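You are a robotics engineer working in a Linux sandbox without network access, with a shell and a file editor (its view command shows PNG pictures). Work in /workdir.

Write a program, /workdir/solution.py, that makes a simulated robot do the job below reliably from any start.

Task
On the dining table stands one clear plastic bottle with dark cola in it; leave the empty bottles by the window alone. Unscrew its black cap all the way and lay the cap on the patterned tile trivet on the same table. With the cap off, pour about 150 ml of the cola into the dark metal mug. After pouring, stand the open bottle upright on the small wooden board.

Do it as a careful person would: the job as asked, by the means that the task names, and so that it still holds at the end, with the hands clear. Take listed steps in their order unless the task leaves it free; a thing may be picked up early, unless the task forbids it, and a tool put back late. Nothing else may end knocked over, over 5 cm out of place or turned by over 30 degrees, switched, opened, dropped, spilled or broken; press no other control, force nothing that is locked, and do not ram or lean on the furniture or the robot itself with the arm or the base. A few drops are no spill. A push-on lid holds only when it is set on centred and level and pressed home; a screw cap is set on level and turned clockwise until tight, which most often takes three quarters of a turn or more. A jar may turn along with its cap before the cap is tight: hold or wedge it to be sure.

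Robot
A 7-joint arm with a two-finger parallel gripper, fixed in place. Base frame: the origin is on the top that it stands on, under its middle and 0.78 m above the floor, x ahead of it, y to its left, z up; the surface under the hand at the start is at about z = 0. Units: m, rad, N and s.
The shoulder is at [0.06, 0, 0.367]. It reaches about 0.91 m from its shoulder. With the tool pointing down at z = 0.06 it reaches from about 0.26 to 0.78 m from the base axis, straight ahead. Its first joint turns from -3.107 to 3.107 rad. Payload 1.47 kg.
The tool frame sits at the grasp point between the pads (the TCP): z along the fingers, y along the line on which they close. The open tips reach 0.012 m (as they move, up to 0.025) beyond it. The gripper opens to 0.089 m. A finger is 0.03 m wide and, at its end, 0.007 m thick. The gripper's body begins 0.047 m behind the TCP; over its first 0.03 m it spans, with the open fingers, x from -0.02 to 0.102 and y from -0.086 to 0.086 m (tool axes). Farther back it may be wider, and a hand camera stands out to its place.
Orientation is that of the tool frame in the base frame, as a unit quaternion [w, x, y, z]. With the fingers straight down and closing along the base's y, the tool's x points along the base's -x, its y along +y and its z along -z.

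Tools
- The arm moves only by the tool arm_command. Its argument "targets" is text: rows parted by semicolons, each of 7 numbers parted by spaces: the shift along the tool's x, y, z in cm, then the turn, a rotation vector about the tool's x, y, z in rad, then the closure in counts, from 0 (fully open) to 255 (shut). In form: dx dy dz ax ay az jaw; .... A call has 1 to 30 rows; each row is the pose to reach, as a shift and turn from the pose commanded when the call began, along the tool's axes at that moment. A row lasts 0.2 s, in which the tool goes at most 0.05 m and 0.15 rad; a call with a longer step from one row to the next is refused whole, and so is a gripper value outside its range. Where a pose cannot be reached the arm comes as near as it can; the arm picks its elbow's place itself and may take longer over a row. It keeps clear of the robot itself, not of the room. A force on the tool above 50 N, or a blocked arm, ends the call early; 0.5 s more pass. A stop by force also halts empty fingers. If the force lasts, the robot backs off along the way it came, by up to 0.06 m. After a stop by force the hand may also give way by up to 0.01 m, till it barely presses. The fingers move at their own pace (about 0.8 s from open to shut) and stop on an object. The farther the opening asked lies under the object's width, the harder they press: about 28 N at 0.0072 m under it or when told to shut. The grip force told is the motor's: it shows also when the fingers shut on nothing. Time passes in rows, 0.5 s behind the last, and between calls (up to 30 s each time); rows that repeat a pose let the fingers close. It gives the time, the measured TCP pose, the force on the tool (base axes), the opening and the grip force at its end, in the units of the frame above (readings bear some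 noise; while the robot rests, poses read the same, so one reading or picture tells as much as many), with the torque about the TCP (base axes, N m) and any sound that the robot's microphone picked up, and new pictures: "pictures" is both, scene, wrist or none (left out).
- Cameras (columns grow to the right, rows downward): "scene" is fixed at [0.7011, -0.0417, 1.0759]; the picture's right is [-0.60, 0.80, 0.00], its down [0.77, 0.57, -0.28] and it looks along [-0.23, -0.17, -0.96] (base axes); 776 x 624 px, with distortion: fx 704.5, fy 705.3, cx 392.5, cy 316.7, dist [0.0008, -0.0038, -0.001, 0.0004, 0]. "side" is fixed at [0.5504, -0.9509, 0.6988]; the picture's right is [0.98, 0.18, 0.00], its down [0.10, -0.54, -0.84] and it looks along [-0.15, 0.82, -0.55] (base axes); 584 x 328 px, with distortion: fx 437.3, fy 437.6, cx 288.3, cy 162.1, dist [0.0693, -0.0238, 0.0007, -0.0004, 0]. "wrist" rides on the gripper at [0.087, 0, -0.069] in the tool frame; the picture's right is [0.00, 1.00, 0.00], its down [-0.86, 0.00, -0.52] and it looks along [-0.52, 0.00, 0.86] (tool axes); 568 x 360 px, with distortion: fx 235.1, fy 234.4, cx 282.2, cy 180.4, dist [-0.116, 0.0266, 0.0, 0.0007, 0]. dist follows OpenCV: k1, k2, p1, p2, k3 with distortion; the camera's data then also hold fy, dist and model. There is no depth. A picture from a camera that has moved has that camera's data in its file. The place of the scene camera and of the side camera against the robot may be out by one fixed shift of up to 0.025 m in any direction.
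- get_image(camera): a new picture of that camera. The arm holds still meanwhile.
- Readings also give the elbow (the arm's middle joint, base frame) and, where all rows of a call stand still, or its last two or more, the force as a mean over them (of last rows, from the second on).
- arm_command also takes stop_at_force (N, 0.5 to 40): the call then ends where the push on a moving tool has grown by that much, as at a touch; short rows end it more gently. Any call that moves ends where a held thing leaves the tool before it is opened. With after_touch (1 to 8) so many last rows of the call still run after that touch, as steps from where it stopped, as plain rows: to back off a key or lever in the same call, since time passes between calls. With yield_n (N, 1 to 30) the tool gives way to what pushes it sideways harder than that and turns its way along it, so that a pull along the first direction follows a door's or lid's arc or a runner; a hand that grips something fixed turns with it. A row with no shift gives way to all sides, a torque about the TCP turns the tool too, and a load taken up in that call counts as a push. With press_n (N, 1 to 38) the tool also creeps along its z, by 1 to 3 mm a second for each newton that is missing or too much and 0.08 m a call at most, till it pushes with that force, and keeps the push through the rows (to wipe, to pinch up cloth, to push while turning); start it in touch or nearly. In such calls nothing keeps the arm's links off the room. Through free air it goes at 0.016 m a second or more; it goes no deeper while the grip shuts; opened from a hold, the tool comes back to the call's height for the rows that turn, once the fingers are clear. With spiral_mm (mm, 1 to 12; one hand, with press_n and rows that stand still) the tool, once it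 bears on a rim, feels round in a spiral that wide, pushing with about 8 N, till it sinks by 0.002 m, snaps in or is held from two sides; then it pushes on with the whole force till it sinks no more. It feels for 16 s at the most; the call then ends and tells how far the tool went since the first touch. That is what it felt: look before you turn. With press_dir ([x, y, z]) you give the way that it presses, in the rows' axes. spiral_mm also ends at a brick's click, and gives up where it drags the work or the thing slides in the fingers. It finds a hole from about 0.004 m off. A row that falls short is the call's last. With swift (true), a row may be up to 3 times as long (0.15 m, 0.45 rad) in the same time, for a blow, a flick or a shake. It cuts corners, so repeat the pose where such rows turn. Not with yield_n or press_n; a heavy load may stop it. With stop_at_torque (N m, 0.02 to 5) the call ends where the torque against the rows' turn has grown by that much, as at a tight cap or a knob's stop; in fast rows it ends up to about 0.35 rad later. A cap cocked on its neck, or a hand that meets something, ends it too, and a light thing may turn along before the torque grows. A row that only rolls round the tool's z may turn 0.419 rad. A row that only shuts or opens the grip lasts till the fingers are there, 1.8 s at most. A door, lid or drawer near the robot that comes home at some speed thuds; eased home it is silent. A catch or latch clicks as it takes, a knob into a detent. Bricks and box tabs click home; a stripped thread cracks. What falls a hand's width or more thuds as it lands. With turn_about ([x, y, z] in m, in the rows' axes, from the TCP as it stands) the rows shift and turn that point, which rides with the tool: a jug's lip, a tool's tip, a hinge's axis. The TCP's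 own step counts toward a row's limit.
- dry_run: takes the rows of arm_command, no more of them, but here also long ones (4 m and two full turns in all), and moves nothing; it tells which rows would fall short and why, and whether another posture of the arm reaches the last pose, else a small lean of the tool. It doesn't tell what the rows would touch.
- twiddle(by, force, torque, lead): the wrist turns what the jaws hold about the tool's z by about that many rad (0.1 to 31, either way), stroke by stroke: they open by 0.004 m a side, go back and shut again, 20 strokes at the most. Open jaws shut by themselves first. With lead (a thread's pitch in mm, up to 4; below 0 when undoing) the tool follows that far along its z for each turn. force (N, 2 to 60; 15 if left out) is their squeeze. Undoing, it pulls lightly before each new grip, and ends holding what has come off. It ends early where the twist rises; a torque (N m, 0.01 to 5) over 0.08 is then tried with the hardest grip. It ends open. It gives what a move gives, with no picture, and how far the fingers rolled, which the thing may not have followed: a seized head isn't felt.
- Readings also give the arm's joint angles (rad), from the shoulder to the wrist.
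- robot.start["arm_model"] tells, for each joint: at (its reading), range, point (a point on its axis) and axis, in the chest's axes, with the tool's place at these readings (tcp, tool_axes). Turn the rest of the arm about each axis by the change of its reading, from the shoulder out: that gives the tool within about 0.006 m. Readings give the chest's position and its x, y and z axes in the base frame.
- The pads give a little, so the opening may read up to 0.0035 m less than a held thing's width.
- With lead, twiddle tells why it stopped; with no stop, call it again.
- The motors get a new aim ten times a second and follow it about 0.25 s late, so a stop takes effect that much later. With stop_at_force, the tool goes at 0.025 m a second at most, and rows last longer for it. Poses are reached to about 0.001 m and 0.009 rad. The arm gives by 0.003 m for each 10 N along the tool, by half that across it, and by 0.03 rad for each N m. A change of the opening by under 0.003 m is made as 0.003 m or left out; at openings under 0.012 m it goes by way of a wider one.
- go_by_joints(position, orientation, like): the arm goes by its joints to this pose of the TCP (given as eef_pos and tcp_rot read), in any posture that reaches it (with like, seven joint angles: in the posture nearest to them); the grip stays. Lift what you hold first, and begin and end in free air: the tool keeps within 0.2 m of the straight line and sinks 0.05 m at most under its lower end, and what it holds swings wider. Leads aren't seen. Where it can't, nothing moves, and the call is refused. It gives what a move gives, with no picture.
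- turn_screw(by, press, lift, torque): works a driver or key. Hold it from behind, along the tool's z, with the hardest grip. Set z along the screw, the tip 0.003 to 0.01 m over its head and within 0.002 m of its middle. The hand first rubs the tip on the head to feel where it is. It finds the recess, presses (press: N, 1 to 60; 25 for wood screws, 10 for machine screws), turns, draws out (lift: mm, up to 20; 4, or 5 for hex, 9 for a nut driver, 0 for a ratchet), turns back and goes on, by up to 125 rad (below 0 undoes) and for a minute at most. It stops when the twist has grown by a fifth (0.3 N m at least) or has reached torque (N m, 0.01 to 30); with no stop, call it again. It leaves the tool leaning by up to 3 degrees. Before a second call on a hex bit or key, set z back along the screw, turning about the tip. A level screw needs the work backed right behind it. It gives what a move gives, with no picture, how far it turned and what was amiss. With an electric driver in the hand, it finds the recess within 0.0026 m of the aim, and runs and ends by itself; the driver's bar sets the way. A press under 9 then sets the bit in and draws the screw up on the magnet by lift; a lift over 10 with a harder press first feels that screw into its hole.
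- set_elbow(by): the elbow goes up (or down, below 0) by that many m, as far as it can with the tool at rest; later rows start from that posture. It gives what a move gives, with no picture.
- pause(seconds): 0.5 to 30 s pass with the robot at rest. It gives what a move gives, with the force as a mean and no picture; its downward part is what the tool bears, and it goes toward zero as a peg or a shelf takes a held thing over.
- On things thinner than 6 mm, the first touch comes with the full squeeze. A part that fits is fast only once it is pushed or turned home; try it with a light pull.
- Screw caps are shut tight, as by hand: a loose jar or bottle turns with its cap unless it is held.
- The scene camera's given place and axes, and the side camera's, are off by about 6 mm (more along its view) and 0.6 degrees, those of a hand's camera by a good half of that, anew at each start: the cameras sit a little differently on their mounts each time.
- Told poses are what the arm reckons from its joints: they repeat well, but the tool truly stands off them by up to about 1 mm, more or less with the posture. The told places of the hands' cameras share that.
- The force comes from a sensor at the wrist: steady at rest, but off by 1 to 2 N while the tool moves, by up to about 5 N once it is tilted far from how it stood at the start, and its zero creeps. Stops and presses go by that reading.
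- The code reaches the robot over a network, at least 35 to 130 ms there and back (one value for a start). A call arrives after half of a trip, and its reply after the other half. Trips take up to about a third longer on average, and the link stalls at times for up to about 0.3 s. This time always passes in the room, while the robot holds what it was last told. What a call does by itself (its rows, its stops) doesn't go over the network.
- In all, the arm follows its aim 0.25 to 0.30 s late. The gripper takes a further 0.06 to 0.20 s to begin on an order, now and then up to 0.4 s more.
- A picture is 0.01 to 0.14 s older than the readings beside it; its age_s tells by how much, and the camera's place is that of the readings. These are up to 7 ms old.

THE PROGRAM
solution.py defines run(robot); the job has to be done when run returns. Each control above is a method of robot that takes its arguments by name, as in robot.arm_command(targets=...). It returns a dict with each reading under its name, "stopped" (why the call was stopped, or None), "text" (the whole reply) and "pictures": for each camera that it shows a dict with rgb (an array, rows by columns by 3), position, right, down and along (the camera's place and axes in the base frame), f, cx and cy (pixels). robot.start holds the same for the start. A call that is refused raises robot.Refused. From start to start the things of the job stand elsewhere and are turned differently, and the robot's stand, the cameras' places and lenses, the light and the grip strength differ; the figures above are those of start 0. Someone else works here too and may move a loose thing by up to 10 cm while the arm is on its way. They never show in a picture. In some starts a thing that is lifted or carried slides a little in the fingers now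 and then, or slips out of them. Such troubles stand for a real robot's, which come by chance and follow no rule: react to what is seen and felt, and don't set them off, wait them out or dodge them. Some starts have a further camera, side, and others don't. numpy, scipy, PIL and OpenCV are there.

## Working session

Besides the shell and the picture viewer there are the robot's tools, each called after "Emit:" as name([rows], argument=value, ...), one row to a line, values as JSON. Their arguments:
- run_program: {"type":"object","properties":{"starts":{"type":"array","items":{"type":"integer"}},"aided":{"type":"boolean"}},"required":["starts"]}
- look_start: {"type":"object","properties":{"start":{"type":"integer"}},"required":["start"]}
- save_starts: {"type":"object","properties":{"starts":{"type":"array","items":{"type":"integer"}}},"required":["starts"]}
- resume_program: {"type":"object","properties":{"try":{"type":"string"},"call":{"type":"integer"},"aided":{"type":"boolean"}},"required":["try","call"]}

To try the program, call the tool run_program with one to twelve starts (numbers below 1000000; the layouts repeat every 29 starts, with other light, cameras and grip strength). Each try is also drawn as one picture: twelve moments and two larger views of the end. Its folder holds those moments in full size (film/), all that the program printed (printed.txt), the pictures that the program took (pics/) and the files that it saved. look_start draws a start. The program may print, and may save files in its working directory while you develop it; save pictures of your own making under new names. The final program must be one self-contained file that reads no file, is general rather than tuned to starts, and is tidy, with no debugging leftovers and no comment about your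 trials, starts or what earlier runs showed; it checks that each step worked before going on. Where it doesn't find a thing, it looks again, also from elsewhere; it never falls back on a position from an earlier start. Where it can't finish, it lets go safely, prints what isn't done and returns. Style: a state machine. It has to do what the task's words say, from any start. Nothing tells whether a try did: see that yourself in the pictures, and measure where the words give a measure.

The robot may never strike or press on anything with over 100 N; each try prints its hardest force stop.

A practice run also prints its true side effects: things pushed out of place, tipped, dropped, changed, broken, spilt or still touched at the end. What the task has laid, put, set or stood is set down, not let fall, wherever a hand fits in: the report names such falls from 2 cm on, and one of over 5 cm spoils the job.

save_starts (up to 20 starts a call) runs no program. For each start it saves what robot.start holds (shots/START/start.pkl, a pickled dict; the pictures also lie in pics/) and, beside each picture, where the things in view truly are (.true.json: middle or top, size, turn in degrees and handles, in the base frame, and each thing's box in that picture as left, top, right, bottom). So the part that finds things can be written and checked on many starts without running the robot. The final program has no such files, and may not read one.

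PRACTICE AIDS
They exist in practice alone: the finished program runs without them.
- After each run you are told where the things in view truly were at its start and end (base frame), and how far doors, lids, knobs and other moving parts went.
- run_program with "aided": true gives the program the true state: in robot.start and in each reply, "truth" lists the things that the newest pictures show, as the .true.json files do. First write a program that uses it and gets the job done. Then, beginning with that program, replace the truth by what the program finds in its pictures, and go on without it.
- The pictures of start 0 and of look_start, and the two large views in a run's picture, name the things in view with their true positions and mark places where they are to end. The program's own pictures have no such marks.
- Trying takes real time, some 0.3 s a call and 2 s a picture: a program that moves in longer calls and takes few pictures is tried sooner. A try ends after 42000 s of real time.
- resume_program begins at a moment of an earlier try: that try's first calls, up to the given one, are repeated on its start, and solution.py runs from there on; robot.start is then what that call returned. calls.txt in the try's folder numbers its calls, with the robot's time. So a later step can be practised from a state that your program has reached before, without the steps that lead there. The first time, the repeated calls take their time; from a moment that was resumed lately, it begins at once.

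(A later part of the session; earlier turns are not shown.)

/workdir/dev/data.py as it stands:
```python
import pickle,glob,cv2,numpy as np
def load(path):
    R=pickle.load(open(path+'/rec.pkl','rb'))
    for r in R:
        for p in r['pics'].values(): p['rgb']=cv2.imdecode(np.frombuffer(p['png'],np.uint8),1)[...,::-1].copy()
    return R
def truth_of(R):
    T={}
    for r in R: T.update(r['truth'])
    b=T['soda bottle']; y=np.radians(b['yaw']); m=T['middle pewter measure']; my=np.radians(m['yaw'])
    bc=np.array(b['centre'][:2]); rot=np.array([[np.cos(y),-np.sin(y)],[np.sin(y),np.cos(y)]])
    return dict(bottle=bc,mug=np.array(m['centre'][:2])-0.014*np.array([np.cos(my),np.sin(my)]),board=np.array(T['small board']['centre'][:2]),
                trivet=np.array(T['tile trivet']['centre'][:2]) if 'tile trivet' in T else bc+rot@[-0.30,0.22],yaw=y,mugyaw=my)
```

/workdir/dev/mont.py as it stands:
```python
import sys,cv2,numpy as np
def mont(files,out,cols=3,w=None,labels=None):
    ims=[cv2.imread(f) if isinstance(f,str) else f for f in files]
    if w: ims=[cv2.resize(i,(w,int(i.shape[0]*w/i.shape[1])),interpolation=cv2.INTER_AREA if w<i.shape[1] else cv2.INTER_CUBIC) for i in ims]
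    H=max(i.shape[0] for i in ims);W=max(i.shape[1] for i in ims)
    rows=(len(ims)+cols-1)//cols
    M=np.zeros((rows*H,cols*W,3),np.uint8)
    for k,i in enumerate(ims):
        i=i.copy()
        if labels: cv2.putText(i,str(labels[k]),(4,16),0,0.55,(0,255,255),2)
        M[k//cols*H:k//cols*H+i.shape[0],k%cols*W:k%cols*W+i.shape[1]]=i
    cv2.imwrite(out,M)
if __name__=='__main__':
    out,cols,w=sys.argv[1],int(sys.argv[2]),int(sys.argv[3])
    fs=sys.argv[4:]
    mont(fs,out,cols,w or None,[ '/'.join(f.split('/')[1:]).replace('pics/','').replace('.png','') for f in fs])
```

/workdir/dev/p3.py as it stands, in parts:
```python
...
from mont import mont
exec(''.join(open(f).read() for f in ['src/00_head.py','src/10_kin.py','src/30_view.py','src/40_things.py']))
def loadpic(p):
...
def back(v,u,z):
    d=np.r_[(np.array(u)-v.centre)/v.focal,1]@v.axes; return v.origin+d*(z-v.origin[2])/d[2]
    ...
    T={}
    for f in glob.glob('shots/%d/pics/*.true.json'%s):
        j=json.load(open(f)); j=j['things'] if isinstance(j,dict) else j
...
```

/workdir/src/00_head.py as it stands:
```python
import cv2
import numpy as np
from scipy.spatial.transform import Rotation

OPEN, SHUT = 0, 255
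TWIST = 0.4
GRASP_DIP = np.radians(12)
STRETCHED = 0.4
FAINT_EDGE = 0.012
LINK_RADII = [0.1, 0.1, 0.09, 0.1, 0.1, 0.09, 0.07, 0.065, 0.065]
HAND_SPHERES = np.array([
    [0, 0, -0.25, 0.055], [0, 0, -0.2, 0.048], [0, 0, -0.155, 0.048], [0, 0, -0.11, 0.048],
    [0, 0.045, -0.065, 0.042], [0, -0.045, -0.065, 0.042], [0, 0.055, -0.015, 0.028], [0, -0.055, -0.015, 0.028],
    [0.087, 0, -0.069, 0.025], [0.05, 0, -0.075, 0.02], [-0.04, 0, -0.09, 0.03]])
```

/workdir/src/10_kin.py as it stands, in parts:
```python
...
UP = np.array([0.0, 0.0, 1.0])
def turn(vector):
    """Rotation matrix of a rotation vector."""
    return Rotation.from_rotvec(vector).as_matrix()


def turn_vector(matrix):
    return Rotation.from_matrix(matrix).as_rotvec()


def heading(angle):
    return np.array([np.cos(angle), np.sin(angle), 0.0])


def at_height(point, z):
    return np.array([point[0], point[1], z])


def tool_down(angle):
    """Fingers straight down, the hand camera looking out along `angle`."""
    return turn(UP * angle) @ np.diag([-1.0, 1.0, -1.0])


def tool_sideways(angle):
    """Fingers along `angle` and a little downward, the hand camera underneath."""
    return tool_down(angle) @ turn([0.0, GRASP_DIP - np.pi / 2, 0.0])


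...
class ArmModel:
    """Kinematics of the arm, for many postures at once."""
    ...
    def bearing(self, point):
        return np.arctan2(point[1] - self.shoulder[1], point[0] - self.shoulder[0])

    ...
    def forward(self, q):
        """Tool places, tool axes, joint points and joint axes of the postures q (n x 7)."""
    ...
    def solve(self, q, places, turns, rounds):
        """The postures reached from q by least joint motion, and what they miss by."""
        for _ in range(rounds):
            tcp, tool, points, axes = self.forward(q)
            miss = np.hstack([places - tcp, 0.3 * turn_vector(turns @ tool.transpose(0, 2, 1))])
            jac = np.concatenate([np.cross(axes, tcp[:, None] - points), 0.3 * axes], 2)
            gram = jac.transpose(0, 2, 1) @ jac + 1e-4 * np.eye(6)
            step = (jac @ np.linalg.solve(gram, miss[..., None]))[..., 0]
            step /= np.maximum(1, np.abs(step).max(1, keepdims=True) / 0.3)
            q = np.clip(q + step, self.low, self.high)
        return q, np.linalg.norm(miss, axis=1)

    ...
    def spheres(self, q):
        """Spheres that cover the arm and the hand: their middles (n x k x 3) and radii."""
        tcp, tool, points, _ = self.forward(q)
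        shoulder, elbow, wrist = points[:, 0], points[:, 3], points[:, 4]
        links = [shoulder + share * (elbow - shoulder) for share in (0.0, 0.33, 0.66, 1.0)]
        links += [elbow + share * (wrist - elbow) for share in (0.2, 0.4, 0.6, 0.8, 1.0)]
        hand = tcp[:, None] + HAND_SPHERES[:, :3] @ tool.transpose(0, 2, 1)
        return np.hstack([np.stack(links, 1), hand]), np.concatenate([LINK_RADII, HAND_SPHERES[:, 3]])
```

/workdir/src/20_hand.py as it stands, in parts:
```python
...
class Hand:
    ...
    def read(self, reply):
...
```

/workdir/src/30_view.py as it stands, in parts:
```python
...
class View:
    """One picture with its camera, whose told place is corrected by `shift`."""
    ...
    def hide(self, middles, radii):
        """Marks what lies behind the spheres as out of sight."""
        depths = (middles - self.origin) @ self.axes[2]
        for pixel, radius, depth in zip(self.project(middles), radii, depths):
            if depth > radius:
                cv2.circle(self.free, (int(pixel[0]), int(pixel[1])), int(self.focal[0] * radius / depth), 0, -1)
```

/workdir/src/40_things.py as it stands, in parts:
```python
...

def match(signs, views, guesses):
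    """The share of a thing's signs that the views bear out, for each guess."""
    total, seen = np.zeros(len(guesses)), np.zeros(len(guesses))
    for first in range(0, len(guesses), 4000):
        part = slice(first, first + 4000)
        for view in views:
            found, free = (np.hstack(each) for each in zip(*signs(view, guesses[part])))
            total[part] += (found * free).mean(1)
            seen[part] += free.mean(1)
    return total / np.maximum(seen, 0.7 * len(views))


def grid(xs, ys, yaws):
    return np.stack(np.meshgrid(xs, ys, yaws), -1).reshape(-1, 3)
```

View /workdir/view/a.png

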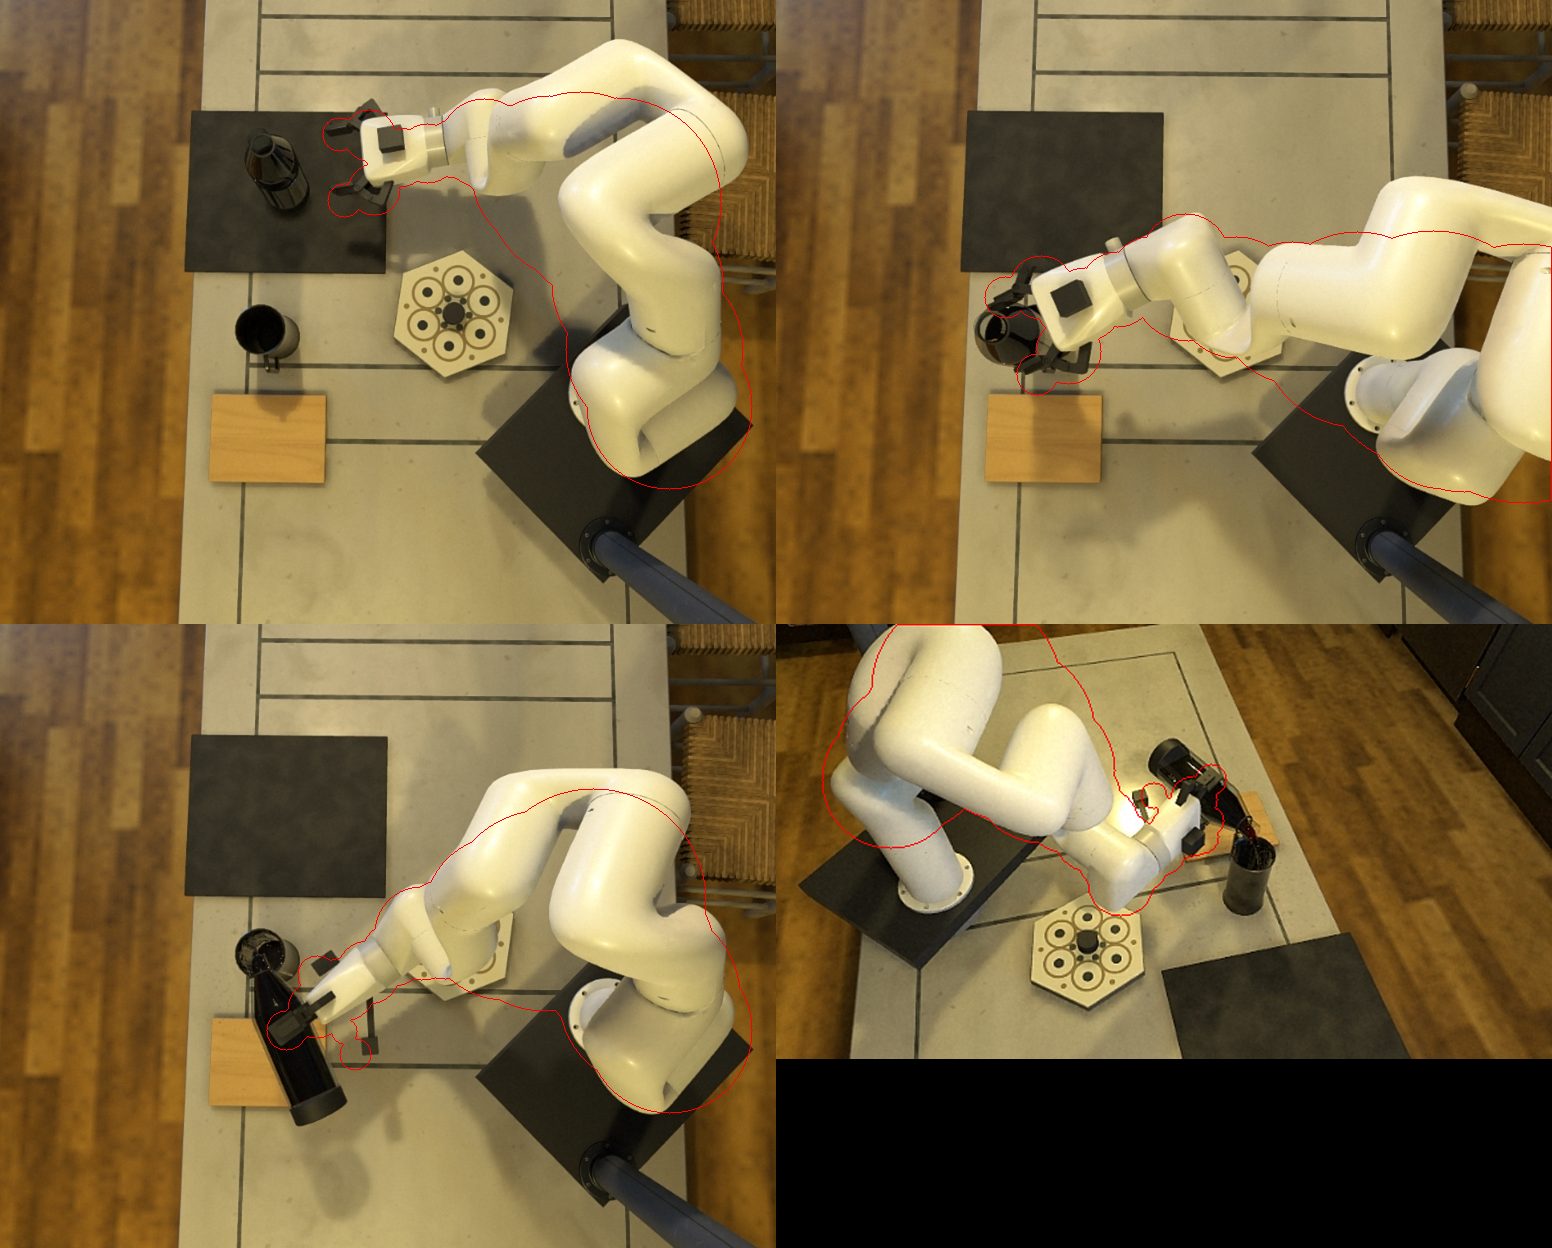

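```bash
cd /workdir; grep -A2 "^7[68].0\|^8.\.0\|^90" runs/010_start1/printed.txt | grep -v "^--" | cut -c1-150; sed -n 150,182p runs/010_start1/calls.txt | cut -c1-150; tail -12 runs/010_start1/printed.txt | cut -c1-150; cat dev/t2.py | head -40; grep -l dry_run dev/*
```

```text
76.0 t 181.9 p [0.3979 0.3635 0.1743] F [0.7, 0.9, -8.5] M [0.0, -0.34, 0.08] w 0.0792 27.8 q [0.108 0.565 0.279 2.454 2.053 1.326 1.379] None
     [0.68, 0.87, -8.32] soda b [0.39, 0.371, 0.172] yaw 77.0 tilt 76
   tilt 75.65691468667984 [-8.27, -8.28, -8.3, -8.28, -8.32]
78.0 t 191.3 p [0.3981 0.3636 0.1776] F [0.8, 0.9, -8.4] M [-0.02, -0.32, 0.1] w 0.0792 27.9 q [0.103 0.559 0.286 2.457 2.049 1.325 1.429] None
     [0.69, 0.84, -8.36] soda b [0.39, 0.371, 0.175] yaw 76.0 tilt 78
   tilt 78.26884924612422 [-8.41, -8.4, -8.38, -8.36, -8.36]
80.0 t 200.6 p [0.398  0.3635 0.1798] F [0.9, 0.6, -8.3] M [-0.02, -0.31, 0.11] w 0.0792 28.4 q [0.096 0.56  0.29  2.457 2.044 1.335 1.456] None
     [0.78, 0.83, -8.34] soda b [0.389, 0.371, 0.178] yaw 75.0 tilt 80
   tilt 79.85939216258757 [-8.37, -8.33, -8.32, -8.32, -8.34]
82.0 t 209.8 p [0.3972 0.364  0.1821] F [0.6, 0.8, -8.1] M [-0.01, -0.29, 0.06] w 0.0792 27.5 q [0.089 0.562 0.293 2.454 2.032 1.342 1.494] None
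     [0.72, 0.78, -8.1] soda b [0.389, 0.371, 0.18] yaw 74.0 tilt 82
   tilt 82.03401027400513 [-8.24, -8.21, -8.2, -8.13, -8.1]
84.0 t 219.1 p [0.3973 0.3639 0.1845] F [0.9, 0.8, -7.6] M [0.02, -0.26, 0.11] w 0.0792 27.6 q [0.084 0.557 0.298 2.461 2.042 1.346 1.52 ] None
     [0.83, 0.79, -7.45] soda b [0.389, 0.371, 0.183] yaw 73.0 tilt 84
   tilt 83.78554936688546 [-7.86, -7.74, -7.65, -7.53, -7.45]
86.0 t 228.4 p [0.3976 0.3637 0.1872] F [0.6, 0.7, -6.5] M [0.01, -0.22, 0.06] w 0.0792 28.0 q [0.077 0.552 0.304 2.464 2.039 1.347 1.569] None
     [0.7, 0.76, -6.58] soda b [0.389, 0.371, 0.187] yaw 71.0 tilt 86
   tilt 86.41560367256278 [-7.09, -6.85, -6.72, -6.65, -6.58]
88.0 t 237.6 p [0.3978 0.3634 0.1896] F [0.9, 0.6, -6.0] M [0.04, -0.19, 0.1] w 0.0792 27.8 q [0.072 0.55  0.307 2.463 2.03  1.353 1.6  ] None
     [0.91, 0.75, -6.05] soda b [0.389, 0.371, 0.189] yaw 71.0 tilt 88
   tilt 88.02904017833056 [-6.4, -6.24, -6.18, -6.1, -6.05]
90.0 t 246.9 p [0.3975 0.3637 0.1921] F [0.7, 0.6, -5.5] M [0.09, -0.16, 0.07] w 0.0792 27.4 q [0.065 0.55  0.311 2.464 2.028 1.361 1.63 ] None
     [0.75, 0.64, -5.37] soda b [0.389, 0.371, 0.192] yaw 70.0 tilt 90
   tilt 89.94462546966797 [-5.76, -5.56, -5.49, -5.4, -5.37]
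150 220.3 s get_image
151 221.9 s pause
152 223.5 s pause
153 225.1 s pause
154 226.8 s pause
155 228.4 s pause
156 229.4 s arm_command
157 229.6 s get_image
158 231.2 s pause
159 232.8 s pause
160 234.4 s pause
161 236.0 s pause
162 237.6 s pause
163 238.7 s arm_command
164 238.8 s get_image
165 240.4 s pause
166 242.1 s pause
167 243.7 s pause
168 245.3 s pause
169 246.9 s pause
170 248.8 s arm_command
171 250.4 s pause
172 252.1 s arm_command
173 253.7 s pause
174 255.3 s arm_command
175 256.9 s pause
176 258.8 s arm_command
177 260.4 s pause
178 262.3 s arm_command
179 263.9 s pause
180 264.8 s arm_command
     [0.75, 0.64, -5.37] soda b [0.389, 0.371, 0.192] yaw 70.0 tilt 90
   tilt 89.94462546966797 [-5.76, -5.56, -5.49, -5.4, -5.37]
70 t 250.4 p [0.4014 0.3626 0.1675] F [0.9, 0.7, -5.2] M [-0.01, -0.24, 0.1] w 0.0792 27.4 q [0.117 0.572 0.274 2.442 2.054 1.299 1.29 ] None
     [0.85, 0.7, -5.02] soda b [0.394, 0.369, 0.164] yaw 80.0 tilt 70
55 t 253.7 p [0.4104 0.358  0.1854] F [1.0, 0.8, -5.2] M [0.0, -0.24, 0.11] w 0.0792 28.2 q [0.14  0.469 0.265 2.475 2.094 1.244 1.089] None
     [0.81, 0.9, -5.3] soda b [0.404, 0.365, 0.179] yaw 87.0 tilt 55
40 t 256.9 p [0.4271 0.3531 0.2308] F [1.0, 0.8, -5.4] M [0.03, -0.2, 0.11] w 0.0792 27.7 q [0.155 0.284 0.265 2.505 2.11  1.15  0.984] None
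     [0.91, 0.86, -5.33] soda b [0.422, 0.359, 0.223] yaw 92.0 tilt 40
20 t 260.4 p [0.457  0.342  0.2983] F [1.0, 0.8, -5.3] M [0.05, -0.11, 0.1] w 0.0792 27.9 q [0.166 0.07  0.257 2.491 2.079 1.014 0.857] None
     [0.91, 0.96, -5.25] soda b [0.455, 0.347, 0.288] yaw 96.0 tilt 20
0 t 263.9 p [0.4928 0.3287 0.3167] F [1.0, 0.9, -5.3] M [0.07, -0.01, 0.07] w 0.0792 27.7 q [0.155 0.066 0.236 2.424 2.073 0.958 0.569] None
     [0.86, 1.07, -5.3] soda b [0.494, 0.332, 0.306] yaw 98.0 tilt 0
import numpy as np,pickle
from scipy.spatial.transform import Rotation
np.set_printoptions(precision=2,suppress=True,linewidth=170)
GRASP_DIP=np.radians(12); STRETCHED=0.4
exec(open('src/10_kin.py').read())
M=ArmModel(pickle.load(open('shots/1/start.pkl','rb')))
print(tool_sideways(0))
def solve(p,R,seed):
    q,e=M.solve(np.array([seed],float),p[None],R[None],40); return q[0],e[0]
def follow(q,poses):
    for p1,R1 in poses:
        t,R,_,_=M.forward(q[None])
        for p,R in between((t[0],R[0]),(p1,R1),0.02,0.1): q,e=M.solve(q[None],p[None],R[None],3); q=q[0]
    return q,e[0]
for name,b in [('bottle',[0.692,0.127,0.14]),('far',[0.58,-0.45,0.14]),('board',[0.396,0.452,0.147])]:
  b=np.array(b); az=M.bearing(b)
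  for d in (0,15,30,45,60,75,90,110):
    R=tool_sideways(az+np.radians(d))
    q,e=solve(b,R,[az-0.3,0.6,0,1.8,2.0,1.3,-0.7]); P=M.forward(q[None])[2][0]
    print(name,d,q,'%.4f'%e,'room %.2f'%M.room(q),'W',P[4],'E',P[3])
```

```bash
cd /workdir; python3 - <<'E'
s=open('src/40_things.py').read()
s=s[:s.index('def match(')]+'''def match(signs, views, guesses):
    """The share of a thing's signs that the views bear out, for each guess."""
    total, seen = np.zeros(len(guesses)), np.zeros(len(guesses))
    for first in range(0, len(guesses), 4000):
        part = slice(first, first + 4000)
        for view in views:
            found, free = (np.hstack(each) for each in zip(*signs(view, guesses[part])))
            total[part] += (found * free).mean(1)
            seen[part] += free.mean(1)
    return total / np.maximum(seen, 0.7 * len(views))


def grid(xs, ys, yaws):
    return np.stack(np.meshgrid(xs, ys, yaws), -1).reshape(-1, 3)


def find(thing, views, near, reach, taken=None):
    """The thing's (x, y, yaw) within `reach` of `near` and off the place `taken`, or None."""
    span = np.arange(-reach, reach, thing.step)
    yaws = np.arange(0, thing.period, YAW_STEP) if thing.period else [0.0]
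    guesses = grid(near[0] + span, near[1] + span, yaws)
    guesses = guesses[apart(guesses, near) <= reach]
    if taken is not None:
        guesses = guesses[apart(guesses, taken) > 2 * BOTTLE_RADIUS]
    for share in (0.5, 0.2, 0.05, 0.0):
        scores = match(thing.signs, views, guesses)
        best, nudges = guesses[scores.argmax()], share * np.arange(-3, 4)
        guesses = best + grid(thing.step * nudges, thing.step * nudges, YAW_STEP * nudges if thing.period else [0.0])
    return best if scores.max() >= thing.sure else None


Thing = namedtuple("Thing", "name signs sure step period")
CAPPED_BOTTLE = Thing("bottle", capped_signs, 0.33, 0.004, 0)
OPEN_BOTTLE = Thing("bottle", bottle_signs, 0.33, 0.004, 0)
SEATED_CAP = Thing("cap", cap_signs, 0.33, 0.001, 0)
MUG = Thing("mug", mug_signs, 0.4, 0.005, 0)
TRIVET = Thing("trivet", trivet_signs, 0.65, 0.007, np.pi / 3)
BOARD = Thing("board", board_signs, 0.5, 0.012, np.pi)
'''
open('src/40_things.py','w').write(s)
s=open('src/10_kin.py').read()
s=s.replace('''def tool_down(''','''def apart(points, other):
    """Distance on the table."""
    return np.hypot(points[..., 0] - other[0], points[..., 1] - other[1])


def tool_down(''')
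s=s.replace('''        tcp, tool, points, _ = self.forward(q)
        shoulder, elbow, wrist = points[:, 0], points[:, 3], points[:, 4]
        links = [shoulder + share * (elbow - shoulder) for share in (0.0, 0.33, 0.66, 1.0)]
''','''        tcp, tool, points, axes = self.forward(q)
        shoulder, elbow, wrist = points[:, 0], points[:, 3] - 0.06 * axes[:, 3], points[:, 4]
        links = [shoulder + share * (elbow - shoulder) for share in (0.0, 0.33, 0.66, 1.0)]
''')
open('src/10_kin.py','w').write(s)
s=open('src/00_head.py').read()
s='from collections import Counter, namedtuple\n\n'+s+'YAW_STEP = np.radians(10)\nBOTTLE_RADIUS = 0.04\n'
open('src/00_head.py','w').write(s)
E
cat > dev/base.py <<'E'
import sys,time,json,pickle,glob; sys.path.insert(0,'/workdir/dev')
from data import *
from mont import mont
exec(''.join(open(f).read() for f in sorted(glob.glob('/workdir/src/*.py'))))
np.set_printoptions(precision=3,suppress=True,linewidth=170)
def loadpic(p):
    d=json.load(open(p+'.json')); d['rgb']=cv2.imread(p+'.png')[...,::-1].copy(); return d
def sc(thing,views,g): return float(match(thing.signs,views,g[None])[0]) if g is not None else -1
E
cat > dev/p4.py <<'E'
exec(open('dev/base.py').read())
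for st in [0,2,3,4,5,6,7,8,9,10,11,12]:
    R=load('runs/011_start%d'%st); T=truth_of(R); D={r['tag']:r for r in R}; out=[]; E=[];E2=[]
    for tag in ('cap0','cap2'):
        v=[View(D[tag]['pics']['wrist'])]; g=find(CAPPED_BOTTLE,v,T['bottle']+[0.013,0.021],0.13); c=find(SEATED_CAP,v,g,0.01)
        E.append(c[:2]-T['bottle']); E2.append(g[:2]-T['bottle']); out.append('%.2f %.2f'%(sc(CAPPED_BOTTLE,v,g),sc(SEATED_CAP,v,c)))
    print(st,out,'mean err',(E[0]+E[1])*500,'mount',D['cap0']['axes'].T[:2,:2]@(E[0]-E[1])*500,' whole',(E2[0]+E2[1])*500,D['cap0']['axes'].T[:2,:2]@(E2[0]-E2[1])*500)
    M=ArmModel(R[0]['start']); o=[]
    for th in (MUG,BOARD):
        for r in R[:3]:
            w=View(r['pics']['wrist']); s=View(r['pics']['scene']); c,rad=M.spheres(r['joints'][None]); s.hide(c[0],rad)
            a=find(th,[w],T[th.name],0.04); b=find(th,[s],T[th.name],0.07)
            o.append('%s %.2f %.2f %s'%(th.name[0],sc(th,[w],a),sc(th,[s],b),'' if a is None or b is None else np.round((a-b)[:2]*1000).astype(int)))
    print('      ',' | '.join(o))
E
python3 dev/p4.py
```

```text
0 ['0.62 0.76', '0.61 0.76'] mean err [0.6 0.6] mount [-0.483  1.262]  whole [0.5 0.6] [-0.484  1.42 ]
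       m 0.82 0.83 [25  5] | m 0.76 0.84 [30  4] | m 0.78 0.84 [19  4] | b 0.85 0.89 [22  2] | b 0.85 0.89 [22  1] | b 0.86 0.89 [16  5]
2 ['0.50 0.70', '0.55 0.73'] mean err [ 0.775 -0.675] mount [ 1.952 -3.421]  whole [ 1.  -0.8] [ 1.489 -3.586]
       m 0.80 0.91 [-8  0] | m 0.75 0.91 [-8 -4] | m 0.79 0.90 [-8  2] | b 0.86 0.89 [-5 -6] | b 0.87 0.89 [ -6 -11] | b 0.86 0.90 [-7 -2]
3 ['0.65 0.79', '0.65 0.78'] mean err [ 0.725 -0.025] mount [ 1.697 -0.104]  whole [0.2 0. ] [ 2.684 -0.191]
       m 0.79 0.78 [ -3 -20] | m 0.81 0.78 [ -8 -13] | m 0.82 0.78 [  1 -22] | b 0.85 0.89 [ -8 -20] | b 0.73 0.88 [-10 -13] | b 0.87 0.88 [ -1 -19]
4 ['0.51 0.70', '0.50 0.71'] mean err [0.475 0.5  ] mount [-1.433  5.14 ]  whole [0.3 0.4] [-2.26  5.24]
       m 0.77 0.91 [ 8 10] | m 0.73 0.91 [14 11] | m 0.72 0.90 [-1  7] | b 0.86 0.89 [ 8 10] | b 0.85 0.89 [13  8] | b 0.87 0.89 [1 8]
5 ['0.63 0.73', '0.60 0.74'] mean err [ 0.7   -0.125] mount [ 0.901 -0.831]  whole [ 0.1 -0.6] [ 0.081 -1.115]
       m 0.82 0.86 [  9 -10] | m 0.80 0.86 [ 11 -16] | m 0.87 -1.00  | b 0.84 0.88 [  9 -21] | b 0.81 0.88 [ 12 -25] | b 0.85 0.88 [ 10 -16]
6 ['0.62 0.76', '0.63 0.79'] mean err [0.1  0.25] mount [-4.906 -0.593]  whole [-0.1  0.2] [-4.406 -0.798]
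       m 0.82 0.77 [24 20] | m 0.74 0.77 [18 20] | m 0.82 0.78 [27 19] | b 0.86 0.89 [24 17] | b 0.87 0.89 [21 18] | b 0.86 0.89 [26 17]
7 ['0.48 0.58', '0.48 0.58'] mean err [-0.275 -1.475] mount [ 2.645 -1.077]  whole [-0.7 -1.8] [ 1.466 -1.393]
       m 0.79 0.89 [-16  -2] | m 0.77 0.89 [-19  -5] | m 0.79 0.88 [-18   3] | b 0.85 0.87 [-17  -6] | b 0.77 0.87 [-16 -14] | b 0.86 0.87 [-17  -3]
8 ['0.49 0.53', '0.50 0.59'] mean err [-0.425  1.125] mount [ 3.708 -1.868]  whole [-1.3  0.7] [ 2.702 -1.674]
       m 0.75 0.80 [ 5 11] | m 0.75 0.80 [2 9] | m 0.74 0.80 [ 5 13] | b 0.86 0.87 [4 6] | b 0.86 0.87 [3 6] | b 0.88 0.88 [ 7 11]
9 ['0.50 0.49', '0.49 0.46'] mean err [0.375 0.725] mount [6.217 0.034]  whole [-0.1  0. ] [ 4.578 -0.089]
       m 0.75 0.83 [20 -5] | m 0.75 0.84 [20 -6] | m 0.85 0.61 [20 -4] | b 0.86 0.88 [ 15 -11] | b 0.86 0.88 [ 13 -12] | b 0.86 0.89 [14 -8]
10 ['0.67 0.82', '0.66 0.84'] mean err [0.675 0.475] mount [0.224 1.757]  whole [0.5 0.7] [0.845 1.424]
       m 0.77 0.80 [2 0] | m 0.56 0.79 [-3 -3] | m 0.76 0.79 [ 1 -3] | b 0.85 0.89 [ 0 -5] | b 0.86 0.89 [-2 -7] | b 0.86 0.89 [ 2 -8]
11 ['0.62 0.72', '0.64 0.80'] mean err [-0.6  -0.05] mount [0.668 0.129]  whole [-0.4 -0.5] [0.671 0.017]
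       m 0.79 0.92 [ 9 18] | m 0.80 0.92 [ 8 15] | m 0.78 0.92 [15 17] | b 0.86 0.89 [12  8] | b 0.87 0.89 [13  8] | b 0.87 0.89 [14 13]
12 ['0.66 0.83', '0.64 0.83'] mean err [-0.325 -0.65 ] mount [-0.068 -0.116]  whole [-0.5 -0.7] [ 0.071 -0.579]
       m 0.79 0.73 [-4 14] | m 0.58 0.73 [-10  12] | m 0.83 0.74 [ 2 13] | b 0.86 0.87 [-8 10] | b 0.85 0.89 [-13   9] | b 0.87 0.89 [-4 14]
```

```bash
cd /workdir
cat > src/00_head.py <<'E'
"""Unscrews a cola bottle, lays the cap on a trivet, pours 150 ml into a mug, stands the bottle on a board."""
from collections import Counter, namedtuple

import cv2
import numpy as np
from scipy.spatial.transform import Rotation

# The things (m). Heights are above the table; the bottle stands on a thin mat.
BOTTLE_RADIUS, BOTTLE_TOP, MAT_TOP = 0.04, 0.253, 0.005
CAP_RADIUS, CAP_HEIGHT, CAP_TOP = 0.019, 0.024, 0.257
MUG_RADIUS, MUG_HANDLE, MUG_TOP = 0.04, 0.028, 0.151
BOARD_HALF, BOARD_TOP = (0.1, 0.075), 0.012
TRIVET_RADIUS, TRIVET_TOP = 0.1, 0.016
SHIFT_REACH = 0.14          # a thing that was moved is sought this far round its last place

# The arm.
OPEN, AJAR, SHUT = 0, 100, 255
TWIST = 0.4                 # turn of the downward tool from straight out; keeps the last joint off its end
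STRETCHED = 0.4             # elbow angle at which the arm counts as stretched
TOUCH = 5                   # N
SAFE_HEIGHT = 0.42
ARM_RADII = [0.1, 0.1, 0.09, 0.1, 0.1, 0.09, 0.07, 0.065, 0.065]
HAND_SPHERES = np.array([   # x, y, z in the tool frame, radius; the last two cover a held bottle
    [0, 0, -0.25, 0.055], [0, 0, -0.2, 0.048], [0, 0, -0.155, 0.048], [0, 0, -0.11, 0.048],
    [0, 0.045, -0.065, 0.042], [0, -0.045, -0.065, 0.042], [0, 0.055, -0.015, 0.028],
    [0, -0.055, -0.015, 0.028], [0.087, 0, -0.075, 0.025], [0.05, 0, -0.09, 0.02],
    [-0.04, 0, -0.09, 0.03], [0, 0, 0, 0.042], [0.093, 0, 0.02, 0.045]])

# Holding the bottle and pouring.
GRASP_DIP, GRASP_HEIGHT, CARRY_HEIGHT = np.radians(12), 0.14, 0.34
STAND_OFF, LAST_LOOK = 0.18, 0.09
LIP_HEIGHT = ([0, 20, 40, 55, 70, 90], [0.453, 0.41, 0.32, 0.245, 0.195, 0.18])   # by tilt in degrees
DRY_TILT, FULL_TILT = 55, 105
DOSE = 150e-6 * 1030 * 9.81     # weight of 150 ml of cola, N

# Pictures.
FAINT_EDGE = 0.012          # slope of the log brightness, per pixel, that counts as half an edge
YAW_STEP = np.radians(10)


class Stuck(Exception):
    """The job cannot go on."""


E
cat > src/50_plan.py <<'E'


# ------------------------------------------------------------------ ways for the hand

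Way = namedtuple("Way", "cost poses choice", defaults=[None])
APPROACHES = np.radians([-95, -75, -55, -40, -25, -10, 10, 25, 40, 55, 75, 95])


def grasp_ways(model, bottle):
    """From high behind the bottle to holding it from the side and up again."""
    ways = []
    for aside in APPROACHES:
        axes = tool_sideways(model.bearing(bottle) + aside)
        hold = at_height(bottle, GRASP_HEIGHT)
        behind = hold - STAND_OFF * axes[:, 2]
        places = [at_height(behind, SAFE_HEIGHT), behind, hold, at_height(hold, CARRY_HEIGHT)]
        ways.append(Way(0.2 * abs(abs(aside) - 0.7), [(place, axes) for place in places], aside))
    return ways


def pour_pose(mug, approach, side, tilt):
    """The tool's pose that holds the bottle's lip over the mug, tilted by `tilt` degrees."""
    toward = heading(approach + side * np.pi / 2)
    lean = turn(np.cross(UP, toward) * np.radians(tilt))
    lip = at_height(mug, np.interp(tilt, *LIP_HEIGHT)) - 0.01 * toward
    return lip - lean @ (0.012 * toward + (BOTTLE_TOP - GRASP_HEIGHT) * UP), lean @ tool_sideways(approach)


def pour_ways(model, mug):
    """To above the mug, tilting all the way and back."""
    ways = []
    for aside in APPROACHES:
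        for side in (-1, 1):
            choice = (mug, model.bearing(mug) + aside, side)
            poses = [pour_pose(*choice, tilt) for tilt in (0, 30, DRY_TILT, FULL_TILT, DRY_TILT, 0)]
            ways.append(Way(0.2 * abs(abs(aside) - 0.7), poses, choice))
    return ways


def stand_ways(model, middle, top):
    """To above `middle` or close by, down onto a surface at the height `top`, and away backward."""
    ways = []
    for offset in [np.zeros(3)] + [0.02 * heading(angle) for angle in np.arange(6) * np.pi / 3]:
        stand = at_height(middle, GRASP_HEIGHT - MAT_TOP + top) + offset
        for aside in APPROACHES:
            axes = tool_sideways(model.bearing(stand) + aside)
            behind = stand - LAST_LOOK * axes[:, 2]
            places = [at_height(stand, CARRY_HEIGHT), stand, behind, at_height(behind, SAFE_HEIGHT)]
            cost = 0.1 * abs(abs(aside) - 0.7) + 12 * np.linalg.norm(offset)
            ways.append(Way(cost, [(place, axes) for place in places]))
    return ways


def reach_down_ways(model, spot, height, leeway):
    """Fingers down from high over `spot`, or up to `leeway` beside it, to `height`."""
    ways = []
    for offset in [np.zeros(3)] + [leeway * heading(angle) for angle in np.arange(6) * np.pi / 3]:
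        low = at_height(spot, height) + offset
        for twist in TWIST + np.arange(8) * np.pi / 4:
            axes = tool_down(model.bearing(low) + twist)
            cost = 0.05 * twist + 12 * np.linalg.norm(offset)
            ways.append(Way(cost, [(at_height(low, 0.3), axes), (low, axes)], twist))
    return ways


def rate_ways(model, q, ways, obstacles):
    """Follows each way from its posture in q. Gives the end postures and a merit for each way.

    The merit grows with the joints' room and with the distance from the obstacles, which are upright
    cylinders (place, radius, height). A way that cannot be followed gets minus infinity.
    """
    room, gap = np.full(len(q), 0.5), np.full(len(q), 0.04)
    for poses in zip(*(way.poses for way in ways)):
        places, turns = (np.array(each) for each in zip(*poses))
        tcp, tool = model.forward(q)[:2]
        swing = turn_vector(tool.transpose(0, 2, 1) @ turns)
        for share in (0.25, 0.5, 0.75, 1.0):
            q, miss = model.solve(q, tcp + share * (places - tcp), tool @ turn(share * swing), 4)
            room = np.minimum(room, np.where(miss < 0.003, model.room(q), 0))
            middles, radii = model.spheres(q)
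            middles, radii = middles[:, FOREARM:], radii[FOREARM:]
            for place, radius, height in obstacles:
                beside, above = apart(middles, place) - radius, middles[..., 2] - height
                gap = np.minimum(gap, (np.hypot(np.maximum(beside, 0), np.maximum(above, 0)) - radii).min(1))
    merit = room / 0.5 + gap / 0.04 - [way.cost for way in ways]
    return q, np.where((room > 0.05) & (gap > 0), merit, -np.inf)


def best_way(model, postures, ways, later, obstacles):
    """The index of the best way, with the legs that come `later` in mind, or None."""
    q, merit = rate_ways(model, postures, ways, obstacles)
    first = np.arange(len(ways))
    for leg in later:
        kept = np.argsort(-merit)[:16].repeat(len(leg))
        q, gain = rate_ways(model, q[kept], leg * (len(kept) // len(leg)), obstacles)
        first, merit = first[kept], merit[kept] + np.maximum(gain, -5)
    return first[merit.argmax()] if np.isfinite(merit.max()) else None
E
sed -i 's/^ARM_RADII.*/&\nFOREARM = 6                 # the first of these spheres that can come near the table/' src/00_head.py
sed -i 's/LINK_RADII/ARM_RADII/' src/10_kin.py
cat > dev/p5.py <<'E'
exec(open('dev/base.py').read())
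def truth(s):
    T={}
    for f in glob.glob('shots/%d/pics/*.true.json'%s):
        j=json.load(open(f)); j=j['things'] if isinstance(j,dict) else j
        for t in j: T[t['name']]=t
    return truth_of([dict(truth=T)])
def side_postures(M,ways):
    seeds=np.array([[M.bearing(w.poses[0][0])-0.1*np.sign(w.choice),0.1,0,2.0,2.0*np.sign(w.choice),1.1,0.7*np.sign(w.choice)] for w in ways])
    return M.solve(seeds,np.array([w.poses[0][0] for w in ways]),np.array([w.poses[0][1] for w in ways]),40)[0]
if __name__=='__main__':
  for s in range(29):
    M=ArmModel(pickle.load(open('shots/%d/start.pkl'%s,'rb'))); T=truth(s); t0=time.time()
    obs=[(T['mug'],MUG_RADIUS+MUG_HANDLE,MUG_TOP),(M.shoulder,0.09,0.45),(M.shoulder,0.2,0.1)]
    G=grasp_ways(M,T['bottle']); P=pour_ways(M,T['mug']); S=stand_ways(M,T['board'],BOARD_TOP); Q=side_postures(M,G)
    i=best_way(M,Q,G,[P,S],obs); t1=time.time()-t0; q,m1=rate_ways(M,Q[i:i+1],[G[i]],obs)
    j=best_way(M,q.repeat(len(P),0),P,[S],obs); q2,m2=rate_ways(M,q,[P[j]],obs)
    k=best_way(M,q2.repeat(len(S),0),S,[],obs); q3,m3=rate_ways(M,q2,[S[k]],obs) if k is not None else (0,-9)
    A=np.degrees(APPROACHES).round()
    print(s,'grasp',A[i],m1,'pour',A[j//2],j%2,m2,'stand',None if k is None else (A[k%12],k//12),m3,'%.1fs'%t1,Q[i].round(1),q3.round(1))
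E
python3 dev/p5.py
```

```text
Traceback (most recent call last):
  File "/workdir/dev/p5.py", line 17, in <module>
    j=best_way(M,q.repeat(len(P),0),P,[S],obs); q2,m2=rate_ways(M,q,[P[j]],obs)
                                                                     ~^^^
TypeError: list indices must be integers or slices, not NoneType
```

```bash
cd /workdir; cat > dev/p6.py <<'E'
exec(open('dev/base.py').read())
mug=np.zeros(3)
def gaps(p,R):
    c=p+HAND_SPHERES[:,:3]@R.T; return np.hypot(np.maximum(apart(c,mug)-0.068,0),np.maximum(c[:,2]-0.151,0))-HAND_SPHERES[:,3]
for t in range(0,106,5):
    p,R=pour_pose(mug,0,1,t); g=gaps(p,R)
    # true bottle clearance
    ax=R@tool_sideways(0).T@UP; e1=np.cross(ax,[1,0,0]); e1/=np.linalg.norm(e1); e2=np.cross(ax,e1)
    zs=np.linspace(0,.248,125); rs=np.interp(zs,[0,.172,.228,.229,.248],[.041,.04,.019,.015,.015]); a=np.linspace(0,6.283,36)[:,None,None]
    P=(p+(zs-0.135)[:,None]*ax)+rs[:,None]*(np.cos(a)*e1+np.sin(a)*e2)
    d=lambda r,h:np.hypot(np.maximum(apart(P,mug)-r,0),np.maximum(P[...,2]-h,0)).min()
    print(t,p,g.argmin(),'%.3f'%g.min(),'bottle-mug %.3f handle %.3f table %.3f'%(d(.04,.151),d(.068,.135),P[...,2].min()))
E
python3 dev/p6.py
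```

```text
0 [-0.    -0.022  0.34 ] 12 0.049 bottle-mug 0.054 handle 0.070 table 0.205
5 [-0.    -0.032  0.331] 12 0.040 bottle-mug 0.042 handle 0.058 table 0.193
10 [-0.    -0.041  0.322] 12 0.033 bottle-mug 0.031 handle 0.047 table 0.182
15 [-0.    -0.051  0.315] 12 0.027 bottle-mug 0.024 handle 0.039 table 0.174
20 [-0.    -0.06   0.308] 12 0.027 bottle-mug 0.032 handle 0.032 table 0.167
25 [-0.    -0.069  0.29 ] 12 0.022 bottle-mug 0.044 handle 0.026 table 0.150
30 [-0.    -0.077  0.273] 12 0.024 bottle-mug 0.052 handle 0.036 table 0.136
35 [-0.    -0.085  0.257] 12 0.031 bottle-mug 0.057 handle 0.043 table 0.123
40 [-0.    -0.092  0.241] 6 0.029 bottle-mug 0.057 handle 0.046 table 0.111
45 [-0.    -0.098  0.224] 6 0.008 bottle-mug 0.052 handle 0.044 table 0.099
50 [-0.    -0.104  0.207] 6 -0.013 bottle-mug 0.044 handle 0.038 table 0.088
55 [-0.    -0.109  0.19 ] 6 -0.019 bottle-mug 0.032 handle 0.029 table 0.079
60 [-0.    -0.114  0.182] 6 -0.011 bottle-mug 0.026 handle 0.024 table 0.079
65 [-0.    -0.117  0.175] 6 -0.003 bottle-mug 0.022 handle 0.017 table 0.081
70 [-0.    -0.12   0.168] 4 0.002 bottle-mug 0.014 handle 0.009 table 0.083
75 [-0.    -0.122  0.174] 4 0.006 bottle-mug 0.016 handle 0.013 table 0.099
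80 [-0.    -0.123  0.18 ] 4 0.010 bottle-mug 0.017 handle 0.016 table 0.116
85 [-0.    -0.124  0.186] 4 0.014 bottle-mug 0.017 handle 0.019 table 0.133
90 [-0.    -0.123  0.192] 4 0.017 bottle-mug 0.017 handle 0.022 table 0.151
95 [-0.    -0.122  0.202] 4 0.019 bottle-mug 0.020 handle 0.028 table 0.159
100 [-0.    -0.119  0.211] 4 0.022 bottle-mug 0.023 handle 0.034 table 0.166
105 [-0.    -0.116  0.221] 4 0.025 bottle-mug 0.026 handle 0.040 table 0.173
```

```bash
cd /workdir; python3 - <<'E'
s=open('src/00_head.py').read()
s=s.replace("LIP_HEIGHT = ([0, 20, 40, 55, 70, 90], [0.453, 0.41, 0.32, 0.245, 0.195, 0.18])   # by tilt in degrees","LIP_HEIGHT = ([0, 20, 40, 55, 70, 80, 90], [0.453, 0.42, 0.35, 0.28, 0.212, 0.193, 0.183])   # by tilt in degrees")
s=s.replace("MUG_RADIUS, MUG_HANDLE, MUG_TOP = 0.04, 0.028, 0.151","MUG_RADIUS, MUG_TOP, HANDLE_REACH, HANDLE_TOP = 0.04, 0.151, 0.068, 0.13")
open('src/00_head.py','w').write(s)
s=open('src/50_plan.py').read()
s=s.replace("(0, 30, DRY_TILT, FULL_TILT, DRY_TILT, 0)","(0, 25, 55, 78, FULL_TILT, 55, 25, 0)")
open('src/50_plan.py','w').write(s)
E
sed -i "s/obs=\[(T\['mug'\],MUG_RADIUS+MUG_HANDLE,MUG_TOP)/obs=[(T['mug'],MUG_RADIUS,MUG_TOP),(T['mug'],HANDLE_REACH,HANDLE_TOP)/" dev/p5.py; python3 dev/p5.py
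```

```text
0 grasp 40.0 [2.] pour 40.0 0 [1.191] stand (np.float64(25.0), np.int64(0)) [1.331] 0.8s [-1.2  0.1 -0.1  2.1  1.6  1.2  1. ] [[-0.7 -0.5  0.3  2.7  1.9  1.   1. ]]
1 grasp 40.0 [2.] pour 40.0 0 [1.191] stand (np.float64(25.0), np.int64(4)) [1.094] 0.8s [-0.3 -0.  -0.2  2.3  1.5  1.3  0.9] [[ 0.2 -0.5  0.4  2.6  2.   1.   1. ]]
2 grasp 40.0 [2.] pour 40.0 1 [1.191] stand (np.float64(25.0), np.int64(0)) [1.072] 0.9s [-0.3 -0.  -0.2  2.3  1.5  1.3  0.9] [[ 0.2 -0.4  0.4  2.6  2.   0.9  0.9]]
3 grasp 40.0 [2.] pour 40.0 1 [1.191] stand (np.float64(95.0), np.int64(4)) [0.659] 0.9s [-0.2 -0.1 -0.2  2.3  1.5  1.3  0.9] [[0.3 0.9 0.4 0.9 0.9 2.  1.2]]
4 grasp 40.0 [2.] pour 40.0 0 [1.191] stand (np.float64(25.0), np.int64(0)) [1.974] 0.9s [-0.3 -0.  -0.2  2.3  1.5  1.3  0.9] [[ 0.2 -0.4  0.3  2.6  2.   0.9  0.9]]
5 grasp 40.0 [2.] pour 55.0 1 [1.102] stand (np.float64(75.0), np.int64(0)) [1.939] 0.9s [-0.3  0.  -0.1  2.2  1.6  1.2  1. ] [[0.  0.4 0.3 1.7 1.1 1.7 1. ]]
6 grasp 40.0 [2.] pour 40.0 1 [1.191] stand (np.float64(25.0), np.int64(0)) [1.974] 0.9s [-0.3 -0.  -0.2  2.3  1.5  1.3  0.9] [[ 0.2 -0.4  0.3  2.6  2.   0.9  0.9]]
7 grasp 40.0 [2.] pour 40.0 1 [1.191] stand (np.float64(95.0), np.int64(0)) [0.956] 0.9s [-0.2 -0.1 -0.2  2.3  1.5  1.3  0.9] [[0.3 1.  0.4 0.8 0.9 2.  1.3]]
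8 grasp -25.0 [1.947] pour -40.0 0 [1.191] stand (np.float64(-40.0), np.int64(0)) [2.] 1.5s [ 0.5 -0.3  0.1  2.5 -1.8  0.9 -0.9] [[ 0.9 -0.2  0.5  2.4 -1.6  1.1 -0.9]]
9 grasp 40.0 [2.] pour 75.0 1 [1.07] stand (np.float64(55.0), np.int64(0)) [1.974] 1.5s [-0.3  0.  -0.1  2.2  1.6  1.2  1. ] [[0.  0.1 0.2 2.1 1.4 1.4 0.9]]
10 grasp -40.0 [2.] pour -40.0 1 [1.191] stand (np.float64(-40.0), np.int64(0)) [2.] 1.4s [ 0.7 -0.   0.2  2.3 -1.5  1.3 -0.9] [[ 0.9 -0.2  0.5  2.4 -1.6  1.1 -0.9]]
11 grasp 40.0 [2.] pour 40.0 0 [1.191] stand (np.float64(40.0), np.int64(4)) [1.568] 1.1s [-0.4 -0.1 -0.2  2.3  1.5  1.3  0.9] [[-0.  -0.4  0.2  2.6  1.6  1.3  1. ]]
12 grasp -40.0 [2.] pour -40.0 0 [1.191] stand (np.float64(-40.0), np.int64(0)) [2.] 0.9s [ 0.8 -0.1  0.2  2.3 -1.5  1.3 -0.9] [[ 1.  -0.2  0.5  2.4 -1.6  1.1 -0.9]]
13 grasp 40.0 [2.] pour 55.0 1 [1.14] stand (np.float64(75.0), np.int64(2)) [1.524] 1.0s [-0.2 -0.1 -0.2  2.3  1.5  1.3  0.9] [[0.2 0.5 0.3 1.5 1.1 1.7 1.1]]
14 grasp -25.0 [1.892] pour -40.0 0 [1.191] stand (np.float64(-40.0), np.int64(0)) [2.] 1.5s [ 0.6 -0.4  0.1  2.6 -1.8  0.9 -0.9] [[ 1.  -0.2  0.5  2.4 -1.6  1.1 -0.9]]
15 grasp -40.0 [1.976] pour -40.0 1 [1.191] stand (np.float64(-40.0), np.int64(0)) [2.] 1.6s [ 0.7 -0.   0.2  2.3 -1.5  1.3 -0.9] [[ 0.9 -0.2  0.5  2.4 -1.6  1.1 -0.9]]
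16 grasp -25.0 [1.887] pour -40.0 1 [1.191] stand (np.float64(-40.0), np.int64(0)) [2.] 1.5s [ 0.6 -0.4  0.1  2.6 -1.8  0.9 -0.9] [[ 1.  -0.2  0.5  2.4 -1.6  1.1 -0.9]]
17 grasp -40.0 [2.] pour -40.0 0 [1.191] stand (np.float64(-40.0), np.int64(0)) [2.] 1.4s [ 0.7 -0.   0.2  2.3 -1.5  1.3 -0.9] [[ 0.9 -0.2  0.5  2.4 -1.6  1.1 -0.9]]
18 grasp -40.0 [2.] pour -40.0 1 [1.191] stand (np.float64(-40.0), np.int64(0)) [2.] 0.9s [ 0.6  0.   0.1  2.2 -1.6  1.2 -1. ] [[ 0.9 -0.2  0.5  2.4 -1.6  1.1 -0.9]]
19 grasp 40.0 [2.] pour 40.0 1 [1.191] stand (np.float64(40.0), np.int64(0)) [2.] 1.1s [-0.3  0.  -0.1  2.2  1.6  1.2  1. ] [[ 0.1 -0.2  0.2  2.4  1.6  1.2  0.9]]
20 grasp 40.0 [2.] pour 40.0 0 [1.191] stand (np.float64(25.0), np.int64(0)) [1.236] 1.6s [-0.3 -0.  -0.2  2.3  1.5  1.3  0.9] [[ 0.2 -0.4  0.4  2.6  2.   0.9  0.9]]
21 grasp 40.0 [2.] pour 55.0 1 [1.104] stand (np.float64(40.0), np.int64(0)) [2.] 1.1s [-0.2 -0.1 -0.2  2.3  1.5  1.3  0.9] [[ 0.1 -0.1  0.4  2.4  1.7  1.2  0.9]]
22 grasp 40.0 [2.] pour 40.0 0 [1.191] stand (np.float64(25.0), np.int64(0)) [1.842] 1.2s [-0.3 -0.  -0.2  2.3  1.5  1.3  0.9] [[ 0.2 -0.4  0.3  2.6  2.   0.9  0.9]]
23 grasp 40.0 [2.] pour 40.0 0 [1.191] stand (np.float64(25.0), np.int64(0)) [1.167] 1.1s [-0.3 -0.  -0.2  2.3  1.5  1.3  0.9] [[ 0.2 -0.4  0.4  2.6  2.   0.9  0.9]]
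24 grasp 40.0 [2.] pour 40.0 0 [1.191] stand (np.float64(25.0), np.int64(3)) [0.767] 1.6s [-0.3 -0.  -0.2  2.3  1.5  1.3  0.9] [[ 0.2 -0.4  0.4  2.6  2.   0.9  0.9]]
25 grasp 40.0 [2.] pour 55.0 1 [1.103] stand (np.float64(55.0), np.int64(0)) [1.974] 1.6s [-0.3 -0.  -0.2  2.3  1.5  1.3  0.9] [[0.1 0.1 0.3 2.1 1.4 1.4 1. ]]
26 grasp -25.0 [1.894] pour -40.0 0 [1.191] stand (np.float64(-40.0), np.int64(0)) [2.] 1.6s [ 0.6 -0.4  0.1  2.6 -1.8  0.9 -0.9] [[ 1.  -0.2  0.5  2.4 -1.6  1.1 -0.9]]
27 grasp -25.0 [1.947] pour -40.0 0 [1.191] stand (np.float64(-40.0), np.int64(0)) [2.] 1.5s [ 0.4 -0.4  0.1  2.6 -1.8  0.9 -0.9] [[ 0.8 -0.4  0.6  2.6 -1.5  1.  -1. ]]
28 grasp 40.0 [2.] pour 40.0 0 [1.191] stand (np.float64(25.0), np.int64(0)) [1.93] 1.6s [-0.3 -0.  -0.2  2.3  1.5  1.3  0.9] [[ 0.2 -0.4  0.4  2.6  2.   0.9  0.9]]
```

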